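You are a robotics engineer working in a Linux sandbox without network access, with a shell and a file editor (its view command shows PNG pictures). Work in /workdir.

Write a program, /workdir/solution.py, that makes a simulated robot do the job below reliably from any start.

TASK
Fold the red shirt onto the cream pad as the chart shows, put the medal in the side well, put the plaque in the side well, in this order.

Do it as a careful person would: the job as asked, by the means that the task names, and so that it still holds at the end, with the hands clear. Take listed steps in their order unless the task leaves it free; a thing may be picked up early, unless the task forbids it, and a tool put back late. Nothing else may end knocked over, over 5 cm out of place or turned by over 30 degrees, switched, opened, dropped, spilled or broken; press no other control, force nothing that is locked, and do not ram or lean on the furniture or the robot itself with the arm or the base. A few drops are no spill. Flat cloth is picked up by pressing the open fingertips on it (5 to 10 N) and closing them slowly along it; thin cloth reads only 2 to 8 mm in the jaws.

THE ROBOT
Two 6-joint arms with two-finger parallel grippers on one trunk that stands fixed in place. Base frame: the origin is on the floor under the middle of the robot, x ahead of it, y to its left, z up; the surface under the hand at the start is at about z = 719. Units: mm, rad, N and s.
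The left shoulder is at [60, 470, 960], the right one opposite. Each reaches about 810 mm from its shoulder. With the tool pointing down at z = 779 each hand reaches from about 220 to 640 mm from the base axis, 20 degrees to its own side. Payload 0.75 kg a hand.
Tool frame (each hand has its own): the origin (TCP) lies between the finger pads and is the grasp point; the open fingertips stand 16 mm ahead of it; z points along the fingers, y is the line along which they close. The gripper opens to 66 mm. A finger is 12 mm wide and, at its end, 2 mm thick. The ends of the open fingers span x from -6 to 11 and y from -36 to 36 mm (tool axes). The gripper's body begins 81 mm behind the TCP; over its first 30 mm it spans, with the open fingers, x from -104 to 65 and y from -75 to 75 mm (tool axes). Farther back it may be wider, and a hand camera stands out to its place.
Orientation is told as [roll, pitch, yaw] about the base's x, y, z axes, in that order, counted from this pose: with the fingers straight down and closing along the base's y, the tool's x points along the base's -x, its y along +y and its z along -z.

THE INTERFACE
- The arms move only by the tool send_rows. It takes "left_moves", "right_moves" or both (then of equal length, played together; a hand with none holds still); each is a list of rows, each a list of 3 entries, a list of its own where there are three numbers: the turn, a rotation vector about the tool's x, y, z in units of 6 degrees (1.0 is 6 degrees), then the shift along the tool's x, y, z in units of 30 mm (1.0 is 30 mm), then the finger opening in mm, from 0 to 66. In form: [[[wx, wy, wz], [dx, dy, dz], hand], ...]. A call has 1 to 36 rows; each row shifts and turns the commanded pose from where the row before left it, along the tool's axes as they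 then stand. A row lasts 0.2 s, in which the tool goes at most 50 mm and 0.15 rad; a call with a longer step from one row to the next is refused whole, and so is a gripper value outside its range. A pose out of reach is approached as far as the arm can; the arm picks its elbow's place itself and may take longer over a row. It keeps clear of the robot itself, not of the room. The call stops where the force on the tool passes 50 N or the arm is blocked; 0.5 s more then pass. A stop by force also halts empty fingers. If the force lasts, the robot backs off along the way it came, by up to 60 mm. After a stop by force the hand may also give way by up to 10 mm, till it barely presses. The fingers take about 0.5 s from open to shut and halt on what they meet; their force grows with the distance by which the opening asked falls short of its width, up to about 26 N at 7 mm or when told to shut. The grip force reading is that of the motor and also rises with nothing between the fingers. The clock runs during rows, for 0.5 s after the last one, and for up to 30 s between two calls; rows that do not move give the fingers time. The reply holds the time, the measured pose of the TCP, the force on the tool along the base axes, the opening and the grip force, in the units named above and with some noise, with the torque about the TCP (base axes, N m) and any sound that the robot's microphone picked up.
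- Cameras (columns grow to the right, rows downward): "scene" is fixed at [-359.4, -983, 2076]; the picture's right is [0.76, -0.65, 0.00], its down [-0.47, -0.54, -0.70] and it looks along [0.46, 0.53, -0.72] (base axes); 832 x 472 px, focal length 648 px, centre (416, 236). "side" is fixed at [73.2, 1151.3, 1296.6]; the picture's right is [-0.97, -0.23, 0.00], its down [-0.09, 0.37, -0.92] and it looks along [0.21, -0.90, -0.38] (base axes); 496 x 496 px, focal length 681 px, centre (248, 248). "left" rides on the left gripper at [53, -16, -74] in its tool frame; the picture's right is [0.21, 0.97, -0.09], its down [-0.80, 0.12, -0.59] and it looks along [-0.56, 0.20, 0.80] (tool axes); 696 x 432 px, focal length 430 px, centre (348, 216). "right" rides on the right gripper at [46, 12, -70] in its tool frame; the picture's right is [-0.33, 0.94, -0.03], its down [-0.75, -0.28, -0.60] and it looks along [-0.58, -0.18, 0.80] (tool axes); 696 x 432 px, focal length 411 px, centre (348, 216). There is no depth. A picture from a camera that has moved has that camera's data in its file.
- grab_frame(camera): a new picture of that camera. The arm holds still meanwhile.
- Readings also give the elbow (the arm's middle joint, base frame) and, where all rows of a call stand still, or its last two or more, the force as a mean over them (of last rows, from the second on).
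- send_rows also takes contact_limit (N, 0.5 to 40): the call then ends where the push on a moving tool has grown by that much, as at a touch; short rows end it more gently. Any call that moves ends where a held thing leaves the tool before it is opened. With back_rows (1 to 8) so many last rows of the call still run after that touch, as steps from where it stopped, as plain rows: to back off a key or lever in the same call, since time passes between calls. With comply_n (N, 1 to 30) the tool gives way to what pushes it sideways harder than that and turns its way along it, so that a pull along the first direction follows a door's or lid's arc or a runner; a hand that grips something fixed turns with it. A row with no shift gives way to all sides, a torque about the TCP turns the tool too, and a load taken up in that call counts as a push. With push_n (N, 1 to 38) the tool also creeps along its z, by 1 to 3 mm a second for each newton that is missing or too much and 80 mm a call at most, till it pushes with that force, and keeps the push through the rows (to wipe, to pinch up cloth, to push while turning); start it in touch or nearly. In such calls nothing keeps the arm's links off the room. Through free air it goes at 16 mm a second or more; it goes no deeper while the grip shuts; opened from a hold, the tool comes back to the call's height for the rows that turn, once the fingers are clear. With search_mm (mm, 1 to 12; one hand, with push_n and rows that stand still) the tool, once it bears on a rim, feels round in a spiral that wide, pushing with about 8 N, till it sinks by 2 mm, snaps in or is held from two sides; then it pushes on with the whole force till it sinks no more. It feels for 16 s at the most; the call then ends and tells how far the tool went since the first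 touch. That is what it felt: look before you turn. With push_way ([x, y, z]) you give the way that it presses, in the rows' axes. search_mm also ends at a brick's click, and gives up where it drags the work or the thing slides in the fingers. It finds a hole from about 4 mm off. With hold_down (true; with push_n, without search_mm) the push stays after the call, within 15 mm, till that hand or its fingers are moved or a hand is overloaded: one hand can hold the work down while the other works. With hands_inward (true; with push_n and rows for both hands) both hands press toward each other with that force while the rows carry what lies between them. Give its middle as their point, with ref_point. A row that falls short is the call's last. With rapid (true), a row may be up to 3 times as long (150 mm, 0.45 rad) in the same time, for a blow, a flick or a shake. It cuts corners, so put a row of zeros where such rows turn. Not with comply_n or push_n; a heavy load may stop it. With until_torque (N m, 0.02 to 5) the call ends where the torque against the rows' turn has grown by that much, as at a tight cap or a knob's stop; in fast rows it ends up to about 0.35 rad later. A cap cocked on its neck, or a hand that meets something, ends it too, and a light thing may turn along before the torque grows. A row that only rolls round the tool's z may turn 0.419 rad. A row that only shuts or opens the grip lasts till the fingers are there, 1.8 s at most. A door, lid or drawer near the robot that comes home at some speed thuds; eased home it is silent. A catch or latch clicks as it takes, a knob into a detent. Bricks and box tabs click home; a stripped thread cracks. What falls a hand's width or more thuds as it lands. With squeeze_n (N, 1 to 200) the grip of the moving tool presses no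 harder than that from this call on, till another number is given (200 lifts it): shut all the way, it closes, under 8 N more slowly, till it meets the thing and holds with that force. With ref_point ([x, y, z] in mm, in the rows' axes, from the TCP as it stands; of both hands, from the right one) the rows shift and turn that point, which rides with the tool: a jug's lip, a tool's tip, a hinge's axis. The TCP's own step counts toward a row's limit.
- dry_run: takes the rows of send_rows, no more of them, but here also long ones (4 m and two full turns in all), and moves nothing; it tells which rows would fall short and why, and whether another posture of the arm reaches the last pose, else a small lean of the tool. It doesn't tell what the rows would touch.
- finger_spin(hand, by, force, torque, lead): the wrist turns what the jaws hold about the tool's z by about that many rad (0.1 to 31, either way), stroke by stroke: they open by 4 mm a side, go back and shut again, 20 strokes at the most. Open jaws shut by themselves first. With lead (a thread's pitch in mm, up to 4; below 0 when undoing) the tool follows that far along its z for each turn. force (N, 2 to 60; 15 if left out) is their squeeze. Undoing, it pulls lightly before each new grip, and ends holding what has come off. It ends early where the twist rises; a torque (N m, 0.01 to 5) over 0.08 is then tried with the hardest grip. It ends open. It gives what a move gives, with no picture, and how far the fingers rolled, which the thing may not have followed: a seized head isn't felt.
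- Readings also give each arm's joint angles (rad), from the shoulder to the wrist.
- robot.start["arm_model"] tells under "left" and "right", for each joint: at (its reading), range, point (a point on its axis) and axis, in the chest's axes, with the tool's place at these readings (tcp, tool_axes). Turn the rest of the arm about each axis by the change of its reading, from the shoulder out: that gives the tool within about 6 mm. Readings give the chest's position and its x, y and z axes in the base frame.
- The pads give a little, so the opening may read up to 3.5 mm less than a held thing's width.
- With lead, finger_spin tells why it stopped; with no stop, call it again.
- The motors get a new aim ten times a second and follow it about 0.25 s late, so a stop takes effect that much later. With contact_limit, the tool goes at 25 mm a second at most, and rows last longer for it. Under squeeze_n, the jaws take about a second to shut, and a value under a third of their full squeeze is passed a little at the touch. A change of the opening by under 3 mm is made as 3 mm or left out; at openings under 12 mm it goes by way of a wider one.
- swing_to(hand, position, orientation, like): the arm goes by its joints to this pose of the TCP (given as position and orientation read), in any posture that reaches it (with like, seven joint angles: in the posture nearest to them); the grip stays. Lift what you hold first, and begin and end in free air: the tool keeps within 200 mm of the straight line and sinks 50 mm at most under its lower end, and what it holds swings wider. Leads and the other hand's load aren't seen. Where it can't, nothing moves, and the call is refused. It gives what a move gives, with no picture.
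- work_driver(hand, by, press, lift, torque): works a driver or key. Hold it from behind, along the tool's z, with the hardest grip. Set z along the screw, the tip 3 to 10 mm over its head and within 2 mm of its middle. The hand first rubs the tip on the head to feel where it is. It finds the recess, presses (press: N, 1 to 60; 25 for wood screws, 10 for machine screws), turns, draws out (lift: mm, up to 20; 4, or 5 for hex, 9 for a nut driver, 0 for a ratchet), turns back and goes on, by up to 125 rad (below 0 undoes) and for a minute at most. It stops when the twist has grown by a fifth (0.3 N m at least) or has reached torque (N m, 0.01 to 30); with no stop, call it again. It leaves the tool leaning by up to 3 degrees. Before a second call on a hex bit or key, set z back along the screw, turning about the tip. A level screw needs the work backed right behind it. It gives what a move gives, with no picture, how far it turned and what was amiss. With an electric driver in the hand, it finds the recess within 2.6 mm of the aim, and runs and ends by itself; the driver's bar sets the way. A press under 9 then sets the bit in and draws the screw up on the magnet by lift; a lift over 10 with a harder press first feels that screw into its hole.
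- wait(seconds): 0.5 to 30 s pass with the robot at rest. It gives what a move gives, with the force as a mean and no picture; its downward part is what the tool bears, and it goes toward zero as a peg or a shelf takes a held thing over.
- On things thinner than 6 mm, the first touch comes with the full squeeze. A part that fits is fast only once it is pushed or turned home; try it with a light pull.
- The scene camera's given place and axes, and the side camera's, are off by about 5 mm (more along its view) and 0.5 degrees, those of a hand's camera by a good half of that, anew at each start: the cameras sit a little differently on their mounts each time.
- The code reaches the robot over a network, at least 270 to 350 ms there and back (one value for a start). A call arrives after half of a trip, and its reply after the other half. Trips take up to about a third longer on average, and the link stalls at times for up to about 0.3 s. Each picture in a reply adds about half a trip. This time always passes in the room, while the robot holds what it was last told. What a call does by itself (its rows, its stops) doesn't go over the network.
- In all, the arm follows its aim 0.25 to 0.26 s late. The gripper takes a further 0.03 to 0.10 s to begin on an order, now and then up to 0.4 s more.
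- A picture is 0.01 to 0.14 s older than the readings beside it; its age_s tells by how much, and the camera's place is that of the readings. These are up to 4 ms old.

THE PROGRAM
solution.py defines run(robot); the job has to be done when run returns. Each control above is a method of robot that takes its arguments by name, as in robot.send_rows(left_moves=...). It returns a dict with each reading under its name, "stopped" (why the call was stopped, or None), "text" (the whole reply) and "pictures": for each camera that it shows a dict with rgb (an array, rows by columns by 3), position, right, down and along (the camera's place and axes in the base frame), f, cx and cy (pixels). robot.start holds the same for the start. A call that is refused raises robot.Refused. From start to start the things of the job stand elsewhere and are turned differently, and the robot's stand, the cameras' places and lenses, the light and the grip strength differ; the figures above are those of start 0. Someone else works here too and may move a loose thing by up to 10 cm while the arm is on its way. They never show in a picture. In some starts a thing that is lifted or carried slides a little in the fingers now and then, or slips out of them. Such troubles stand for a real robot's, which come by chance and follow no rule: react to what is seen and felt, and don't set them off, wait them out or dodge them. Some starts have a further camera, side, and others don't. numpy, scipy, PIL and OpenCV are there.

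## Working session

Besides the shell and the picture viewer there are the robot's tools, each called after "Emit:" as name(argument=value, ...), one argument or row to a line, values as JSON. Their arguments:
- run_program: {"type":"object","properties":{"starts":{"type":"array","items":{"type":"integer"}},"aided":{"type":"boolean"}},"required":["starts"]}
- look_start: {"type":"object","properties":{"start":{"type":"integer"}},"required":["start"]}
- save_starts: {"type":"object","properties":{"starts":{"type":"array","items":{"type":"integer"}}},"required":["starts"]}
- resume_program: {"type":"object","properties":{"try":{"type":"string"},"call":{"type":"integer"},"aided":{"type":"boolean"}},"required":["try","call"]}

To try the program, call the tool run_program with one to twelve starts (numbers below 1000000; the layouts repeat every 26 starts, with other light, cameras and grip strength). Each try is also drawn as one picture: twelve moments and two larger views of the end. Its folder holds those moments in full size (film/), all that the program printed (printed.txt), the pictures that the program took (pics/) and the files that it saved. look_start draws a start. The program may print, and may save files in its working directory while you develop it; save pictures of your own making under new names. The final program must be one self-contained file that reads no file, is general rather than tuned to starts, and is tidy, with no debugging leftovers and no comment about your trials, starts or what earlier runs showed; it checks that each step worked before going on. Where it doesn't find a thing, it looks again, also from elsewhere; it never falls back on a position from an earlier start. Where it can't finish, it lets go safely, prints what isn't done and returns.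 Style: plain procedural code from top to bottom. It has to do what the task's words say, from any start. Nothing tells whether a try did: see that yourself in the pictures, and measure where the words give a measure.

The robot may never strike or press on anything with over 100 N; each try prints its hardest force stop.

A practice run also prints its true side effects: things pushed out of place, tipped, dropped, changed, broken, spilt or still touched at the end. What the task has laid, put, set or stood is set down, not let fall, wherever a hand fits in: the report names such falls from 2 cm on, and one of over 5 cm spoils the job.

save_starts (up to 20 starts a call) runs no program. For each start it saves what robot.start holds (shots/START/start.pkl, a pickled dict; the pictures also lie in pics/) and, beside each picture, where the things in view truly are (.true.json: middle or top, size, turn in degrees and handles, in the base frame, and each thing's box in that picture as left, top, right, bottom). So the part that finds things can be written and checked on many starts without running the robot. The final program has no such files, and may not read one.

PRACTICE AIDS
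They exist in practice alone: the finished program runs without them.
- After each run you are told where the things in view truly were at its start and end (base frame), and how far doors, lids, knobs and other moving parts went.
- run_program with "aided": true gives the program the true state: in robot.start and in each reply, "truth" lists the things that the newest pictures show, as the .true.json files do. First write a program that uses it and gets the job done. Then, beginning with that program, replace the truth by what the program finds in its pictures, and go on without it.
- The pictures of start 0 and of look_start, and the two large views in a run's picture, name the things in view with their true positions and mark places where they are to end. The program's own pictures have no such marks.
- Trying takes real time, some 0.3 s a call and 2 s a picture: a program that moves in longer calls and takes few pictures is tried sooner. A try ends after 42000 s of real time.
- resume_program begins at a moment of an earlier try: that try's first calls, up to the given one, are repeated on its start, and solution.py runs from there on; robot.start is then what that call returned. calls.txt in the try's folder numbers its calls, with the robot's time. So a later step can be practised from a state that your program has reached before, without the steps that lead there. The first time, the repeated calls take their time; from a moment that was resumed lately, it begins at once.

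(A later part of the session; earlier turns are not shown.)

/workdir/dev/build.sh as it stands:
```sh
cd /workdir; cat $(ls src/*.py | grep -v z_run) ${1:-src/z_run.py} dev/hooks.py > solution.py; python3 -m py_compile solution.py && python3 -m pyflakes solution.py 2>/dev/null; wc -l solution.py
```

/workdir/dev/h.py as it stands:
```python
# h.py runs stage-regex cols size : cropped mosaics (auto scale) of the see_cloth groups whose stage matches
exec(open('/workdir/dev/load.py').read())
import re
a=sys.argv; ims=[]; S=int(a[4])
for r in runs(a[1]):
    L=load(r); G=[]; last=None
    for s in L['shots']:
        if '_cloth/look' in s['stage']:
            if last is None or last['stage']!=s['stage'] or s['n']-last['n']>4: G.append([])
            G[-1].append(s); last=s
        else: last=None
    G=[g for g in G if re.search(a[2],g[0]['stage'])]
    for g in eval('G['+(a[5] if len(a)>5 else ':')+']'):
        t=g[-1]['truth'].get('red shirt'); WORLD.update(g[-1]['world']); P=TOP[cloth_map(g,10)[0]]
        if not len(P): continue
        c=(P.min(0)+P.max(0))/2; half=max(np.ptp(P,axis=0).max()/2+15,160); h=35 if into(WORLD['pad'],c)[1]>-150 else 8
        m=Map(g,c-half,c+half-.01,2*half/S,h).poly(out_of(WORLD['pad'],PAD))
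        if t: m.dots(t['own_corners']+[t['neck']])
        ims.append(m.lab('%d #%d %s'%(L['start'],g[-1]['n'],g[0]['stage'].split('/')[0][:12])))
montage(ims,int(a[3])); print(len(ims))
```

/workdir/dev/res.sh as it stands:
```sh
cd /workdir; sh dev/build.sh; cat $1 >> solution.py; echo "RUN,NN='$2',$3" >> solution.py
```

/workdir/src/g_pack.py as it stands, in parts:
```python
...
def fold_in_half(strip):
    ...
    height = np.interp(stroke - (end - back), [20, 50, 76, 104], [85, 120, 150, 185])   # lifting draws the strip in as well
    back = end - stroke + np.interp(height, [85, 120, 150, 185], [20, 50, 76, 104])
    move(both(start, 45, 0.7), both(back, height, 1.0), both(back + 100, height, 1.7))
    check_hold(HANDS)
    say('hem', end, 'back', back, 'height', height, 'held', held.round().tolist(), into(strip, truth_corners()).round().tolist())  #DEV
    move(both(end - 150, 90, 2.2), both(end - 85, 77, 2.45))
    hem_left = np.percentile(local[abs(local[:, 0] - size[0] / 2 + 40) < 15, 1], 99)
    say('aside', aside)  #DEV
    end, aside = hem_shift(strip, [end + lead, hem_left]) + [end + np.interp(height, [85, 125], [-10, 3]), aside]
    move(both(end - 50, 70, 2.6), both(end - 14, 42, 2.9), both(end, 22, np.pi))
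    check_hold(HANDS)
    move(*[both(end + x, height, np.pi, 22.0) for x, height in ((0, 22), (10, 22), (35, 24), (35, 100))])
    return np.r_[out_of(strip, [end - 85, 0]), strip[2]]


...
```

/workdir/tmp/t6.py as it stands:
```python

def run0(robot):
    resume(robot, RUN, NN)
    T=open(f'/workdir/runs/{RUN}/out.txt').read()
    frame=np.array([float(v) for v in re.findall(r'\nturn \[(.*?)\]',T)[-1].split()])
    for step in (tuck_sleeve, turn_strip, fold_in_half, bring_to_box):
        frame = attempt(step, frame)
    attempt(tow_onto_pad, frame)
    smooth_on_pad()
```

```bash
cd /workdir && tail -22 runs/083_start3412/out.txt | cut -c1-170; sed -i 's/(tuck_sleeve, turn_strip/(turn_strip/' tmp/t6.py; sh dev/res.sh tmp/t6.py 074_start3412 153
```

```text
#162 t324 r1112 tuck_sleeve/see_strip/see_cloth/shoot_cloth/look/swing | r [ 356 -239  349] e[2 0 1] F[0 2 2] w65.9 
#163 shot 3 right tuck_sleeve/see_strip/see_cloth/shoot_cloth/look S [[412,154,740],[438,118,756],[353,-189,748],[482,-177,741],[424,-265,727]] top 778
tuck -134.32366766252136 3.2544955242581466
Traceback (most recent call last):
  File "solution.py", line 1591, in run
    try: run0(Spy(robot))
         ~~~~^^^^^^^^^^^^
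  File "solution.py", line 1600, in run0
    frame = attempt(step, frame)
  File "solution.py", line 1498, in attempt
    return step(*arguments)
  File "solution.py", line 1350, in turn_strip
    strip, size = tuck_sleeve(strip)
                  ~~~~~~~~~~~^^^^^^^
  File "solution.py", line 1334, in tuck_sleeve
    cloth, strip, size = see_strip(strip)
                         ~~~~~~~~~^^^^^^^
  File "solution.py", line 1287, in see_strip
    cloth = see_cloth(frame[:2], frame[2], 10.0)
                                 ~~~~~^^^
IndexError: tuple index out of range

1593 solution.py
```

Emit:
resume_program(
  try="074_start3412",
  call=153,
  aided=true,
)

```text
start 3412: the program ran to its end; ended at 452 s after 68 calls; force stops 0; side effects: none; picture: runs/084_start3412/film.png
truly, at the start (base frame, mm): red shirt middle [445.0, 117.0, 748.0], its own corners (two of the hem, then the upper outer ends) [[394.0, 96.0, 729.0], [450.0, 122.0, 728.0], [475.0, 53.0, 727.0], [407.0, 234.0, 727.0]], the middle of its top edge [493.0, 150.0, 728.0], 22% lying open; medal middle [609.0, -136.0, 736.0], turned -73.0 degrees; side well top [348.0, 410.0, 732.0], turned -85.0 degrees; plaque middle [501.0, -168.0, 734.0], turned 25.0 degrees
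truly, at the end (base frame, mm): red shirt middle [322.0, 562.0, 756.0], its own corners (two of the hem, then the upper outer ends) [[448.0, 607.0, 761.0], [428.0, 552.0, 762.0], [366.0, 641.0, 754.0], [327.0, 507.0, 759.0]], the middle of its top edge [418.0, 563.0, 776.0], 26% lying open; medal middle [429.0, -342.0, 736.0], turned 106.0 degrees; side well top [348.0, 410.0, 732.0], turned -85.0 degrees; plaque middle [532.0, -319.0, 734.0], turned -76.0 degrees; pad middle [336.0, 563.0, 740.0]; shadow box middle [339.0, 520.0, 742.0], turned -85.0 degrees
truly, parts that move: spray bottle trigger turns from 0 (shut) to 20 (open) degrees: -0 at the start, -0 to -0 on the way, -0 at the end
The shirt is 222 by 162 mm, 4 mm off the middle and 4 degrees askew; it sticks out by 13 mm at most.
```

```bash
cd /workdir; grep "tuck" runs/084_start3412/out.txt | cut -c1-200; python3 dev/h.py 084 '.' 4 330
```

```text
#154 t298 r2 turn_strip/tuck_sleeve/see_strip/see_cloth/shoot_cloth/look/swing | r [430 -60 348] e[-1  2  0] F[3 5 2] w65.9 
#155 shot 0 right turn_strip/tuck_sleeve/see_strip/see_cloth/shoot_cloth/look S [[412,154,740],[445,120,753],[318,-190,731],[481,-176,741],[424,-264,727]] top 767
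#156 t300 r4 turn_strip/tuck_sleeve/see_strip/see_cloth/shoot_cloth/look/swing | r [ 355 -238  352] e[2 0 4] F[1 2 2] w65.9 
#157 shot 1 right turn_strip/tuck_sleeve/see_strip/see_cloth/shoot_cloth/look S [[412,154,740],[445,120,753],[318,-190,731],[481,-176,741],[424,-264,727]] top 767
tuck -127.44920153976267 31.113601282161426
#158 t304 r6 turn_strip/tuck_sleeve/swing | r [ 315 -175  101] e[1 1 1] F[0 0 1] w55.8 | l [328 420 272] e[-2  0 -3] F[ 2 -1  1] w65.5 
#159 t318 r68 turn_strip/tuck_sleeve/move | r [ 392 -186   99] e[ 1 -2 -1] F[ 0  0 -1] w26.1 
#160 t321 r74 turn_strip/tuck_sleeve/see_strip/see_cloth/shoot_cloth/look/swing | r [431 -63 348] e[ 0 -1  0] F[-3 -5 -3] w65.9 
#161 shot 2 right turn_strip/tuck_sleeve/see_strip/see_cloth/shoot_cloth/look S [[412,154,740],[438,118,755],[360,-189,746],[482,-177,740],[423,-265,727]] top 780
#162 t324 r76 turn_strip/tuck_sleeve/see_strip/see_cloth/shoot_cloth/look/swing | r [ 355 -239  349] e[3 0 1] F[0 2 2] w65.9 
#163 shot 3 right turn_strip/tuck_sleeve/see_strip/see_cloth/shoot_cloth/look S [[412,154,740],[438,118,755],[360,-189,746],[482,-177,740],[423,-265,727]] top 780
tuck -105.09540992504736 -1.0382660488021997
7
```

View /workdir/tmp/m.png

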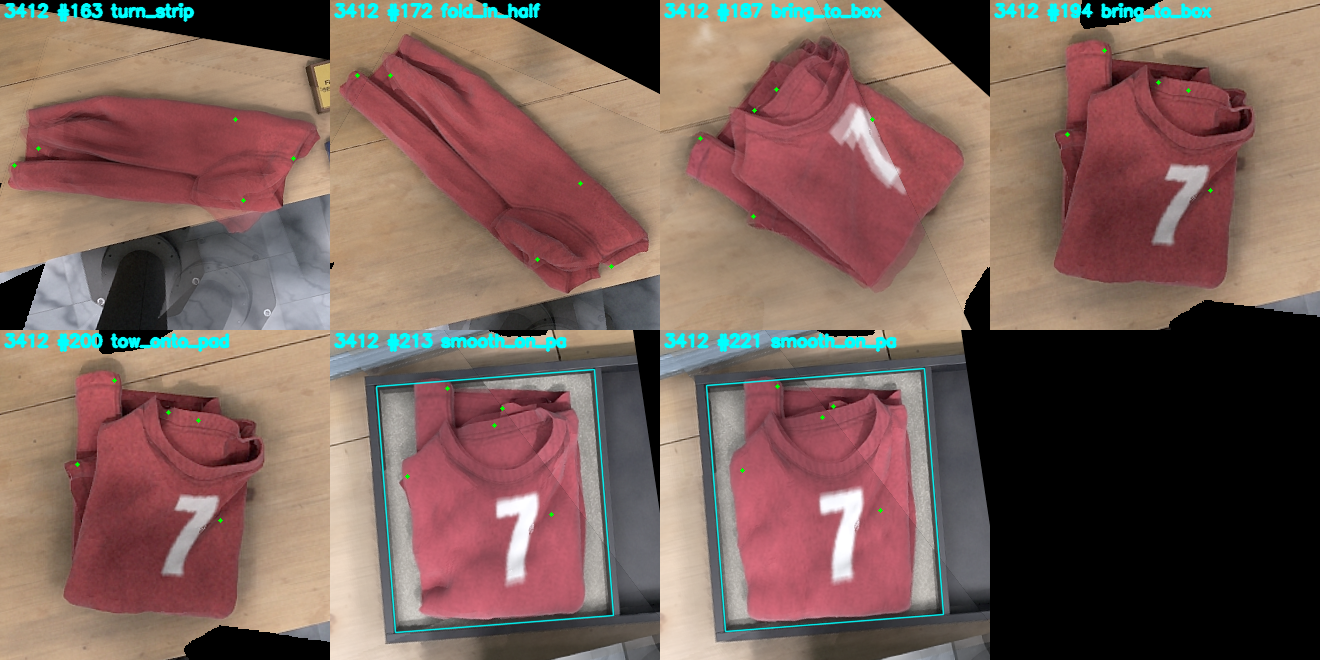

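```bash
cd /workdir && sed -i 's/\[85, 125\], \[-10, 3\]/[85, 125], [-8, 4]/' src/g_pack.py && sh dev/final.sh && cp solution.py tmp/final_4.py && python3 -m pyflakes solution.py 2>/dev/null; diff tmp/final_3.py solution.py
```

```text
1513 solution.py
0
1266a1267
> TOW_SKEW = 9.0     # it also draws the left shoulder back and the right one ahead
1312a1314,1331
> def tuck_sleeve(strip):
>     """If the sleeve's tip hangs over the near edge, gather it and lay it back on top. Returns the strip's frame and size."""
>     way = ((30, 100, 56.0), (30, 9, 56.0), (26, 8, 56.0), (6, 7, 56.0), (6, 5, 56.0), (6, 5, 0.0),
>            (0, 38, 0.0), (-48, 28, 0.0), (-48, 28, 26.0), (-48, 100, 26.0))
>     for _ in range(2):
>         cloth, strip, size = see_strip(strip)
>         local = into(strip, TOP[cloth])
>         x, y = outmost(local[local[:, 0] < -40], QUARTER)
>         if y < size[1] / 2 + 14:
>             break
>         stations = [{'right': at('right', out_of(strip, [x, size[1] / 2 + out]), height, strip[2] - QUARTER, opening, 0.0)}
>                     for out, height, opening in way]
>         swing({**stations[0], 'left': rest('left')})
>         trim(['right'])
>         move(*stations[1:])
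>     return strip, size
> 
> 
1315c1334
<     cloth, strip, size = see_strip(strip)
---
>     strip, size = tuck_sleeve(strip)
1339,1342c1358,1359
<     shot = photograph('left')
< 
<     def seen(test, places):
<         return from_above(shot, test(shot).astype(np.float32), out_of(strip, places + corner), 7.0)
---
>     def seen(mask, places):
>         return from_above(shot, mask.astype(np.float32), out_of(strip, places + corner), 7.0)
1344,1345c1361,1371
<     end, side = grid((-35, -150), (42, -9), 2), grid((-55, -56), (-25, 46), 2)
<     along = (seen(is_cloth, end) - seen(is_wood, end)).cumsum(axis=0)
---
>     end, side = grid((-35, -150), (42, -9), 2), grid((-55, -66), (-25, 52), 2)
>     for edge_out_of_view in (False, True):
>         if edge_out_of_view:
>             move({hand: (aim(hand)[0] + [*turned([0, 35], strip[2]), 10], *aim(hand)[1:]) for hand in HANDS})
>         shot = photograph('left')
>         cloth = is_cloth(shot)
>         across = (seen(cloth, side) - seen(~cloth, side)).mean(axis=0).cumsum()
>         if across.max() > across[-1] + 2:
>             break
>     y = side[0, across.argmax(), 1] if across.max() > 2 else 0.0
>     along = (seen(cloth, end) - seen(is_wood(shot), end)).cumsum(axis=0)
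1348,1350c1374
<     across = 2 * seen(is_cloth, side).mean(axis=0) - 1
<     y = side[0, across.cumsum().argmax(), 1] if min(across[0], -across[-1]) > 0.2 else 0.0
<     return np.clip([x, y], -30, [16, 30])
---
>     return np.clip([x, y], [-30, -40], [16, 40])
1368c1392
<             place += np.array([5 * SIDE[hand], aside]) * max(turn - 1, 0) / (np.pi - 1)
---
>             place += np.array([TOW_SKEW * SIDE[hand], aside]) * max(turn - 1, 0) / (np.pi - 1)
1382c1406
<     end, aside = hem_shift(strip, [end + lead, hem_left]) + [end + np.interp(height, [85, 125], [-7, 7]), aside]
---
>     end, aside = hem_shift(strip, [end + lead, hem_left]) + [end + np.interp(height, [85, 125], [-8, 4]), aside]
```

Emit:
run_program(
  starts=[5200,5202,5204,5206,5208,5210,5212,5214,5216,5218,5220,5224],
)

```text
start 5200: the program ran to its end; ended at 572 s after 284 calls; force stops 0; side effects: none; picture: runs/085_start5200/film.png
truly, at the start (base frame, mm): red shirt middle [338.0, -97.0, 741.0], its own corners (two of the hem, then the upper outer ends) [[286.0, -117.0, 722.0], [342.0, -92.0, 721.0], [366.0, -161.0, 720.0], [302.0, 21.0, 721.0]], the middle of its top edge [386.0, -65.0, 721.0], 22% lying open; medal middle [260.0, -348.0, 728.0], turned -116.0 degrees; side well top [426.0, 289.0, 725.0], turned -94.0 degrees; plaque middle [420.0, -305.0, 728.0], turned 114.0 degrees
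truly, at the end (base frame, mm): red shirt middle [436.0, 444.0, 748.0], its own corners (two of the hem, then the upper outer ends) [[542.0, 464.0, 747.0], [554.0, 416.0, 746.0], [445.0, 504.0, 747.0], [469.0, 403.0, 752.0]], the middle of its top edge [528.0, 410.0, 747.0], 26% lying open; medal middle [477.0, 286.0, 734.0], turned -4.0 degrees; side well top [425.0, 290.0, 725.0], turned -94.0 degrees; plaque middle [380.0, 295.0, 734.0], turned 86.0 degrees; pad middle [437.0, 443.0, 733.0]; shadow box middle [433.0, 400.0, 735.0], turned -94.0 degrees; spray bottle middle [517.0, -772.0, 994.0], turned -54.0 degrees
truly, parts that move: white frame strut turns from 0 (shut) to 38 (open) degrees: 38.4 at the start, 38.4 to 38.4 on the way, 38.4 at the end
Carrying the medal: a move was stopped in row 7 (right hand): the held thing left the tool; the commanded pose is now the measured one
The shirt is 207 by 172 mm, 6 mm off the middle and 1 degrees askew; it sticks out by 11 mm at most.

start 5202: the program ran to its end; ended at 524 s after 267 calls; force stops 0; side effects: none; picture: runs/085_start5202/film.png
truly, at the start (base frame, mm): red shirt middle [407.0, -23.0, 748.0], its own corners (two of the hem, then the upper outer ends) [[352.0, -31.0, 729.0], [412.0, -19.0, 728.0], [421.0, -92.0, 727.0], [397.0, 99.0, 727.0]], the middle of its top edge [461.0, -2.0, 728.0], 22% lying open; medal middle [433.0, -235.0, 735.0], turned -121.0 degrees; side well top [485.0, 293.0, 732.0], turned -101.0 degrees; plaque middle [283.0, -255.0, 734.0], turned 167.0 degrees; shadow box middle [506.0, 402.0, 742.0], turned -101.0 degrees
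truly, at the end (base frame, mm): red shirt middle [505.0, 450.0, 754.0], its own corners (two of the hem, then the upper outer ends) [[609.0, 456.0, 753.0], [610.0, 406.0, 760.0], [523.0, 512.0, 753.0], [517.0, 405.0, 757.0]], the middle of its top edge [599.0, 417.0, 753.0], 26% lying open; medal middle [534.0, 282.0, 741.0], turned -100.0 degrees; side well top [485.0, 293.0, 732.0], turned -101.0 degrees; plaque middle [441.0, 302.0, 740.0], turned 81.0 degrees; shadow box middle [505.0, 402.0, 742.0], turned -101.0 degrees; pad middle [513.0, 444.0, 740.0]; spray bottle trigger middle [597.0, -748.0, 1091.0], turned to -0.0 degrees (shut 0.0, open 20.0)
truly, parts that move: spray bottle trigger turns from 0 (shut) to 20 (open) degrees: -0 at the start, -0 to -0 on the way, -0 at the end; white frame strut turns from 0 (shut) to 38 (open) degrees: 38.4 at the start, 38.4 to 38.4 on the way, 38.4 at the end
The shirt is 212 by 176 mm, 6 mm off the middle and 1 degrees askew; it sticks out by 7 mm at most.

start 5204: the program ran to its end; ended at 543 s after 281 calls; force stops 0; side effects: none; picture: runs/085_start5204/film.png
truly, at the start (base frame, mm): red shirt middle [380.0, 11.0, 743.0], its own corners (two of the hem, then the upper outer ends) [[325.0, 7.0, 724.0], [386.0, 15.0, 723.0], [389.0, -58.0, 722.0], [379.0, 135.0, 723.0]], the middle of its top edge [436.0, 28.0, 723.0], 22% lying open; medal middle [336.0, -367.0, 730.0], turned -87.0 degrees; side well top [343.0, 331.0, 727.0], turned -86.0 degrees; plaque middle [427.0, -358.0, 730.0], turned -157.0 degrees
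truly, at the end (base frame, mm): red shirt middle [323.0, 481.0, 750.0], its own corners (two of the hem, then the upper outer ends) [[423.0, 513.0, 748.0], [437.0, 463.0, 751.0], [322.0, 540.0, 748.0], [335.0, 440.0, 752.0]], the middle of its top edge [417.0, 479.0, 746.0], 26% lying open; medal middle [388.0, 341.0, 736.0], turned 4.0 degrees; side well top [343.0, 333.0, 727.0], turned -86.0 degrees; plaque middle [293.0, 331.0, 736.0], turned -85.0 degrees; shadow box middle [334.0, 443.0, 737.0], turned -86.0 degrees; pad middle [331.0, 486.0, 735.0]; large picture frame middle [641.0, 479.0, 729.0], turned 96.0 degrees; grey frame glass middle [641.0, 479.0, 728.0], turned 96.0 degrees; spotted backing board middle [641.0, 479.0, 726.0], turned 96.0 degrees
truly, parts that move: spray bottle trigger turns from 0 (shut) to 20 (open) degrees: -0 at the start, -0 to -0 on the way, -0 at the end; white frame strut turns from 0 (shut) to 38 (open) degrees: 38.4 at the start, 38.4 to 38.4 on the way, 38.4 at the end
The shirt is 209 by 173 mm, 6 mm off the middle and 1 degrees askew; it sticks out by 13 mm at most.
Carrying the medal: a move was stopped in row 21 (right hand): the held thing left the tool; the commanded pose is now the measured one

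start 5206: the program ran to its end; ended at 606 s after 304 calls; force stops 0; side effects: none; picture: runs/085_start5206/film.png
truly, at the start (base frame, mm): red shirt middle [445.0, 117.0, 748.0], its own corners (two of the hem, then the upper outer ends) [[394.0, 96.0, 729.0], [450.0, 122.0, 728.0], [475.0, 53.0, 727.0], [407.0, 234.0, 727.0]], the middle of its top edge [493.0, 150.0, 728.0], 22% lying open; medal middle [609.0, -136.0, 736.0], turned -73.0 degrees; side well top [348.0, 410.0, 732.0], turned -85.0 degrees; plaque middle [501.0, -168.0, 734.0], turned 25.0 degrees; shadow box middle [339.0, 520.0, 742.0], turned -85.0 degrees; pad middle [336.0, 563.0, 740.0]
truly, at the end (base frame, mm): red shirt middle [332.0, 556.0, 755.0], its own corners (two of the hem, then the upper outer ends) [[434.0, 579.0, 759.0], [435.0, 557.0, 757.0], [326.0, 545.0, 753.0], [350.0, 496.0, 759.0]], the middle of its top edge [425.0, 576.0, 755.0], 25% lying open; medal middle [394.0, 416.0, 742.0], turned 5.0 degrees; side well top [347.0, 410.0, 732.0], turned -86.0 degrees; plaque middle [295.0, 408.0, 740.0], turned -85.0 degrees; shadow box middle [339.0, 520.0, 742.0], turned -86.0 degrees; pad middle [336.0, 562.0, 740.0]
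truly, parts that move: white frame strut turns from 0 (shut) to 38 (open) degrees: 38.4 at the start, 38.4 to 38.4 on the way, 38.4 at the end
The shirt is 205 by 170 mm, 3 mm off the middle and 0 degrees askew; it sticks out by 15 mm at most.
Carrying the medal: a move was stopped in row 8 (right hand): the held thing left the tool; the commanded pose is now the measured one
Carrying the plaque: a move was stopped in row 9 (right hand): the held thing left the tool; the commanded pose is now the measured one

start 5208: the program ran to its end; ended at 524 s after 267 calls; force stops 0; side effects: none; picture: runs/085_start5208/film.png
truly, at the start (base frame, mm): red shirt middle [399.0, -20.0, 746.0], its own corners (two of the hem, then the upper outer ends) [[344.0, -24.0, 727.0], [405.0, -16.0, 726.0], [408.0, -90.0, 726.0], [400.0, 103.0, 726.0]], the middle of its top edge [455.0, -4.0, 726.0], 22% lying open; medal middle [324.0, -254.0, 735.0], turned -107.0 degrees; side well top [395.0, 351.0, 730.0], turned -89.0 degrees; plaque middle [437.0, -257.0, 733.0], turned -157.0 degrees; shadow box middle [392.0, 461.0, 740.0], turned -89.0 degrees
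truly, at the end (base frame, mm): red shirt middle [372.0, 500.0, 754.0], its own corners (two of the hem, then the upper outer ends) [[500.0, 519.0, 754.0], [493.0, 481.0, 759.0], [383.0, 558.0, 753.0], [361.0, 483.0, 755.0]], the middle of its top edge [453.0, 508.0, 757.0], 28% lying open; medal middle [447.0, 354.0, 741.0], turned -89.0 degrees; plaque middle [349.0, 353.0, 739.0], turned 91.0 degrees; shadow box middle [392.0, 462.0, 740.0], turned -89.0 degrees; pad middle [391.0, 505.0, 738.0]
truly, parts that move: spray bottle trigger turns from 0 (shut) to 20 (open) degrees: -0 at the start, -0 to -0 on the way, -0 at the end; white frame strut turns from 0 (shut) to 38 (open) degrees: 38.4 at the start, 38.4 to 38.4 on the way, 38.4 at the end
The shirt is 230 by 173 mm, 9 mm off the middle and 9 degrees askew; it sticks out by 13 mm at most.

start 5210: the program ran to its end; ended at 594 s after 295 calls; force stops 0; side effects: none; picture: runs/085_start5210/film.png
truly, at the start (base frame, mm): red shirt middle [467.0, 54.0, 734.0], its own corners (two of the hem, then the upper outer ends) [[420.0, 24.0, 715.0], [470.0, 60.0, 714.0], [507.0, -3.0, 713.0], [408.0, 162.0, 714.0]], the middle of its top edge [507.0, 94.0, 714.0], 22% lying open; medal middle [409.0, -233.0, 723.0], turned -64.0 degrees; side well top [412.0, 411.0, 718.0], turned -70.0 degrees; plaque middle [588.0, -181.0, 721.0], turned 99.0 degrees
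truly, at the end (base frame, mm): red shirt middle [340.0, 567.0, 742.0], its own corners (two of the hem, then the upper outer ends) [[427.0, 635.0, 742.0], [454.0, 590.0, 746.0], [328.0, 632.0, 740.0], [380.0, 523.0, 744.0]], the middle of its top edge [434.0, 589.0, 749.0], 26% lying open; medal middle [455.0, 428.0, 729.0], turned 111.0 degrees; side well top [410.0, 411.0, 718.0], turned -70.0 degrees; plaque middle [366.0, 395.0, 727.0], turned -71.0 degrees; shadow box middle [373.0, 515.0, 728.0], turned -70.0 degrees; pad middle [358.0, 555.0, 726.0]
truly, parts that move: spray bottle trigger turns from 0 (shut) to 20 (open) degrees: -0 at the start, -0 to -0 on the way, -0 at the end; white frame strut turns from 0 (shut) to 38 (open) degrees: 38.4 at the start, 38.4 to 38.4 on the way, 38.4 at the end
Carrying the plaque: a move was stopped in row 6 (right hand): the held thing left the tool; the commanded pose is now the measured one
The shirt is 214 by 176 mm, 16 mm off the middle and 2 degrees askew; it sticks out by 6 mm at most.

start 5212: the program ran to its end; ended at 576 s after 289 calls; force stops 0; side effects: none; picture: runs/085_start5212/film.png
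truly, at the start (base frame, mm): red shirt middle [414.0, 35.0, 749.0], its own corners (two of the hem, then the upper outer ends) [[363.0, 13.0, 730.0], [419.0, 41.0, 729.0], [446.0, -28.0, 729.0], [373.0, 151.0, 729.0]], the middle of its top edge [461.0, 69.0, 729.0], 22% lying open; medal middle [425.0, -251.0, 736.0], turned -93.0 degrees; side well top [476.0, 341.0, 734.0], turned -100.0 degrees; plaque middle [254.0, -218.0, 736.0], turned -84.0 degrees; shadow box middle [495.0, 449.0, 744.0], turned -100.0 degrees; pad middle [502.0, 492.0, 742.0]
truly, at the end (base frame, mm): red shirt middle [505.0, 499.0, 757.0], its own corners (two of the hem, then the upper outer ends) [[608.0, 515.0, 755.0], [612.0, 467.0, 757.0], [521.0, 563.0, 760.0], [512.0, 454.0, 758.0]], the middle of its top edge [603.0, 459.0, 763.0], 26% lying open; medal middle [524.0, 335.0, 742.0], turned -10.0 degrees; side well top [476.0, 341.0, 734.0], turned -100.0 degrees; plaque middle [426.0, 351.0, 742.0], turned -99.0 degrees; spray bottle middle [504.0, -678.0, 1002.0], turned -57.0 degrees; shadow box middle [495.0, 450.0, 744.0], turned -100.0 degrees; pad middle [502.0, 493.0, 742.0]
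truly, parts that move: white frame strut turns from 0 (shut) to 38 (open) degrees: 38.4 at the start, 38.4 to 38.4 on the way, 38.4 at the end
The shirt is 208 by 177 mm, 8 mm off the middle and 1 degrees askew; it sticks out by 8 mm at most.
Carrying the medal: a move was stopped in row 19 (right hand): the held thing left the tool; the commanded pose is now the measured one

start 5214: the program ran to its end; ended at 540 s after 280 calls; force stops 0; side effects: none; picture: runs/085_start5214/film.png
truly, at the start (base frame, mm): red shirt middle [363.0, -75.0, 742.0], its own corners (two of the hem, then the upper outer ends) [[312.0, -96.0, 723.0], [368.0, -70.0, 722.0], [393.0, -139.0, 721.0], [325.0, 42.0, 721.0]], the middle of its top edge [411.0, -43.0, 722.0], 22% lying open; medal middle [281.0, -328.0, 729.0], turned -106.0 degrees; side well top [342.0, 272.0, 726.0], turned -87.0 degrees; plaque middle [407.0, -362.0, 728.0], turned -106.0 degrees; shadow box middle [337.0, 382.0, 736.0], turned -87.0 degrees
truly, at the end (base frame, mm): red shirt middle [331.0, 435.0, 750.0], its own corners (two of the hem, then the upper outer ends) [[436.0, 494.0, 753.0], [431.0, 438.0, 748.0], [329.0, 412.0, 749.0], [349.0, 406.0, 757.0]], the middle of its top edge [423.0, 456.0, 751.0], 28% lying open; medal middle [390.0, 283.0, 735.0], turned -88.0 degrees; side well top [341.0, 276.0, 726.0], turned -88.0 degrees; plaque middle [295.0, 277.0, 734.0], turned -88.0 degrees; pad middle [335.0, 430.0, 734.0]; shadow box middle [337.0, 387.0, 736.0], turned -88.0 degrees; large picture frame middle [638.0, 419.0, 727.0], turned 92.0 degrees; grey frame glass middle [638.0, 419.0, 726.0], turned 92.0 degrees; spotted backing board middle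 [638.0, 419.0, 724.0], turned 92.0 degrees; spray bottle middle [573.0, -799.0, 995.0], turned 7.0 degrees
truly, parts that move: white frame strut turns from 0 (shut) to 38 (open) degrees: 38.4 at the start, 38.4 to 38.4 on the way, 38.4 at the end
The shirt is 215 by 189 mm, 6 mm off the middle and 4 degrees askew; it sticks out by 10 mm at most.

start 5216: the program ran to its end; ended at 577 s after 298 calls; force stops 0; side effects: none; picture: runs/085_start5216/film.png
truly, at the start (base frame, mm): red shirt middle [462.0, 2.0, 749.0], its own corners (two of the hem, then the upper outer ends) [[413.0, -24.0, 730.0], [466.0, 8.0, 729.0], [499.0, -58.0, 728.0], [412.0, 114.0, 728.0]], the middle of its top edge [506.0, 39.0, 729.0], 22% lying open; medal middle [363.0, -279.0, 737.0], turned -119.0 degrees; side well top [475.0, 309.0, 733.0], turned -95.0 degrees; plaque middle [519.0, -271.0, 736.0], turned -77.0 degrees; shadow box middle [485.0, 419.0, 743.0], turned -95.0 degrees
truly, at the end (base frame, mm): red shirt middle [475.0, 465.0, 756.0], its own corners (two of the hem, then the upper outer ends) [[578.0, 464.0, 756.0], [597.0, 417.0, 756.0], [485.0, 527.0, 754.0], [506.0, 414.0, 760.0]], the middle of its top edge [565.0, 448.0, 756.0], 27% lying open; medal middle [521.0, 304.0, 743.0], turned -94.0 degrees; side well top [475.0, 310.0, 733.0], turned -95.0 degrees; plaque middle [429.0, 316.0, 742.0], turned 86.0 degrees; pad middle [489.0, 463.0, 741.0]; shadow box middle [485.0, 420.0, 743.0], turned -95.0 degrees; spray bottle middle [646.0, -724.0, 1002.0], turned -62.0 degrees
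truly, parts that move: white frame strut turns from 0 (shut) to 38 (open) degrees: 38.4 at the start, 38.4 to 38.4 on the way, 38.4 at the end
Carrying the plaque: a move was stopped in row 7 (right hand): the held thing left the tool; the commanded pose is now the measured one
The shirt is 220 by 177 mm, 9 mm off the middle and 0 degrees askew; it sticks out by 14 mm at most.
Carrying the medal: a move was stopped in row 4 (left hand): the held thing left the tool; the commanded pose is now the measured one

start 5218: the program ran to its end; ended at 566 s after 293 calls; force stops 0; side effects: none; picture: runs/085_start5218/film.png
truly, at the start (base frame, mm): red shirt middle [459.0, 51.0, 742.0], its own corners (two of the hem, then the upper outer ends) [[407.0, 31.0, 723.0], [463.0, 57.0, 721.0], [487.0, -13.0, 721.0], [423.0, 169.0, 721.0]], the middle of its top edge [507.0, 83.0, 722.0], 22% lying open; medal middle [453.0, -220.0, 729.0], turned -133.0 degrees; side well top [437.0, 300.0, 726.0], turned -82.0 degrees; plaque middle [556.0, -277.0, 729.0], turned 9.0 degrees
truly, at the end (base frame, mm): red shirt middle [420.0, 458.0, 749.0], its own corners (two of the hem, then the upper outer ends) [[502.0, 505.0, 747.0], [525.0, 452.0, 748.0], [397.0, 452.0, 743.0], [462.0, 434.0, 759.0]], the middle of its top edge [521.0, 459.0, 748.0], 27% lying open; medal middle [482.0, 315.0, 735.0], turned -82.0 degrees; side well top [436.0, 303.0, 726.0], turned -82.0 degrees; plaque middle [381.0, 299.0, 735.0], turned -82.0 degrees; pad middle [416.0, 456.0, 734.0]; shadow box middle [422.0, 413.0, 736.0], turned -82.0 degrees
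truly, parts that move: white frame strut turns from 0 (shut) to 38 (open) degrees: 38.3 at the start, 38.3 to 38.3 on the way, 38.3 at the end
The shirt is 201 by 188 mm, 4 mm off the middle and 2 degrees askew; it sticks out by 11 mm at most.
Carrying the medal: a move was stopped in row 18 (right hand): the held thing left the tool; the commanded pose is now the measured one
Carrying the medal: a move was stopped in row 6 (right hand): the held thing left the tool; the commanded pose is now the measured one

start 5220: the program ran to its end; ended at 561 s after 287 calls; force stops 0; side effects: none; picture: runs/085_start5220/film.png
truly, at the start (base frame, mm): red shirt middle [392.0, -164.0, 735.0], its own corners (two of the hem, then the upper outer ends) [[336.0, -162.0, 716.0], [398.0, -161.0, 715.0], [392.0, -234.0, 714.0], [406.0, -42.0, 715.0]], the middle of its top edge [449.0, -155.0, 715.0], 22% lying open; medal middle [351.0, -366.0, 722.0], turned -94.0 degrees; side well top [519.0, 235.0, 719.0], turned -101.0 degrees; plaque middle [482.0, -394.0, 721.0], turned 78.0 degrees; shadow box middle [540.0, 344.0, 729.0], turned -101.0 degrees
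truly, at the end (base frame, mm): red shirt middle [542.0, 397.0, 742.0], its own corners (two of the hem, then the upper outer ends) [[671.0, 413.0, 747.0], [651.0, 325.0, 758.0], [542.0, 454.0, 742.0], [539.0, 357.0, 745.0]], the middle of its top edge [623.0, 386.0, 737.0], 29% lying open; medal middle [571.0, 227.0, 728.0], turned 79.0 degrees; side well top [516.0, 237.0, 719.0], turned -101.0 degrees; plaque middle [471.0, 250.0, 727.0], turned 79.0 degrees; pad middle [546.0, 388.0, 727.0]; shadow box middle [538.0, 346.0, 729.0], turned -101.0 degrees; spray bottle trigger middle [499.0, -798.0, 1078.0], turned to -0.0 degrees (shut 0.0, open 20.0)
truly, parts that move: spray bottle trigger turns from 0 (shut) to 20 (open) degrees: -0 at the start, -0 to -0 on the way, -0 at the end; white frame strut turns from 0 (shut) to 38 (open) degrees: 38.4 at the start, 38.4 to 38.4 on the way, 38.4 at the end
The shirt is 221 by 182 mm, 13 mm off the middle and 1 degrees askew; it sticks out by 13 mm at most.

start 5224: the program ran to its end; ended at 571 s after 286 calls; force stops 0; side effects: none; picture: runs/085_start5224/film.png
truly, at the start (base frame, mm): red shirt middle [517.0, 45.0, 735.0], its own corners (two of the hem, then the upper outer ends) [[466.0, 22.0, 716.0], [521.0, 51.0, 715.0], [549.0, -17.0, 715.0], [473.0, 160.0, 715.0]], the middle of its top edge [563.0, 80.0, 715.0], 22% lying open; medal middle [389.0, -242.0, 722.0], turned -114.0 degrees; side well top [562.0, 307.0, 719.0], turned -93.0 degrees; plaque middle [538.0, -277.0, 722.0], turned -96.0 degrees
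truly, at the end (base frame, mm): red shirt middle [569.0, 455.0, 742.0], its own corners (two of the hem, then the upper outer ends) [[677.0, 513.0, 747.0], [682.0, 420.0, 743.0], [562.0, 442.0, 741.0], [582.0, 420.0, 746.0]], the middle of its top edge [657.0, 428.0, 758.0], 28% lying open; medal middle [615.0, 306.0, 728.0], turned -93.0 degrees; side well top [562.0, 306.0, 719.0], turned -93.0 degrees; plaque middle [516.0, 307.0, 728.0], turned -91.0 degrees; pad middle [569.0, 459.0, 727.0]; shadow box middle [567.0, 416.0, 729.0], turned -93.0 degrees
truly, parts that move: white frame strut turns from 0 (shut) to 38 (open) degrees: 38.5 at the start, 38.5 to 38.5 on the way, 38.5 at the end
The shirt is 214 by 182 mm, 11 mm off the middle and 3 degrees askew; it sticks out by 7 mm at most.
```

```bash
cd /workdir && python3 dev/fin.py 085 && cmp solution.py tmp/final_4.py && echo same
```

```text
same
```

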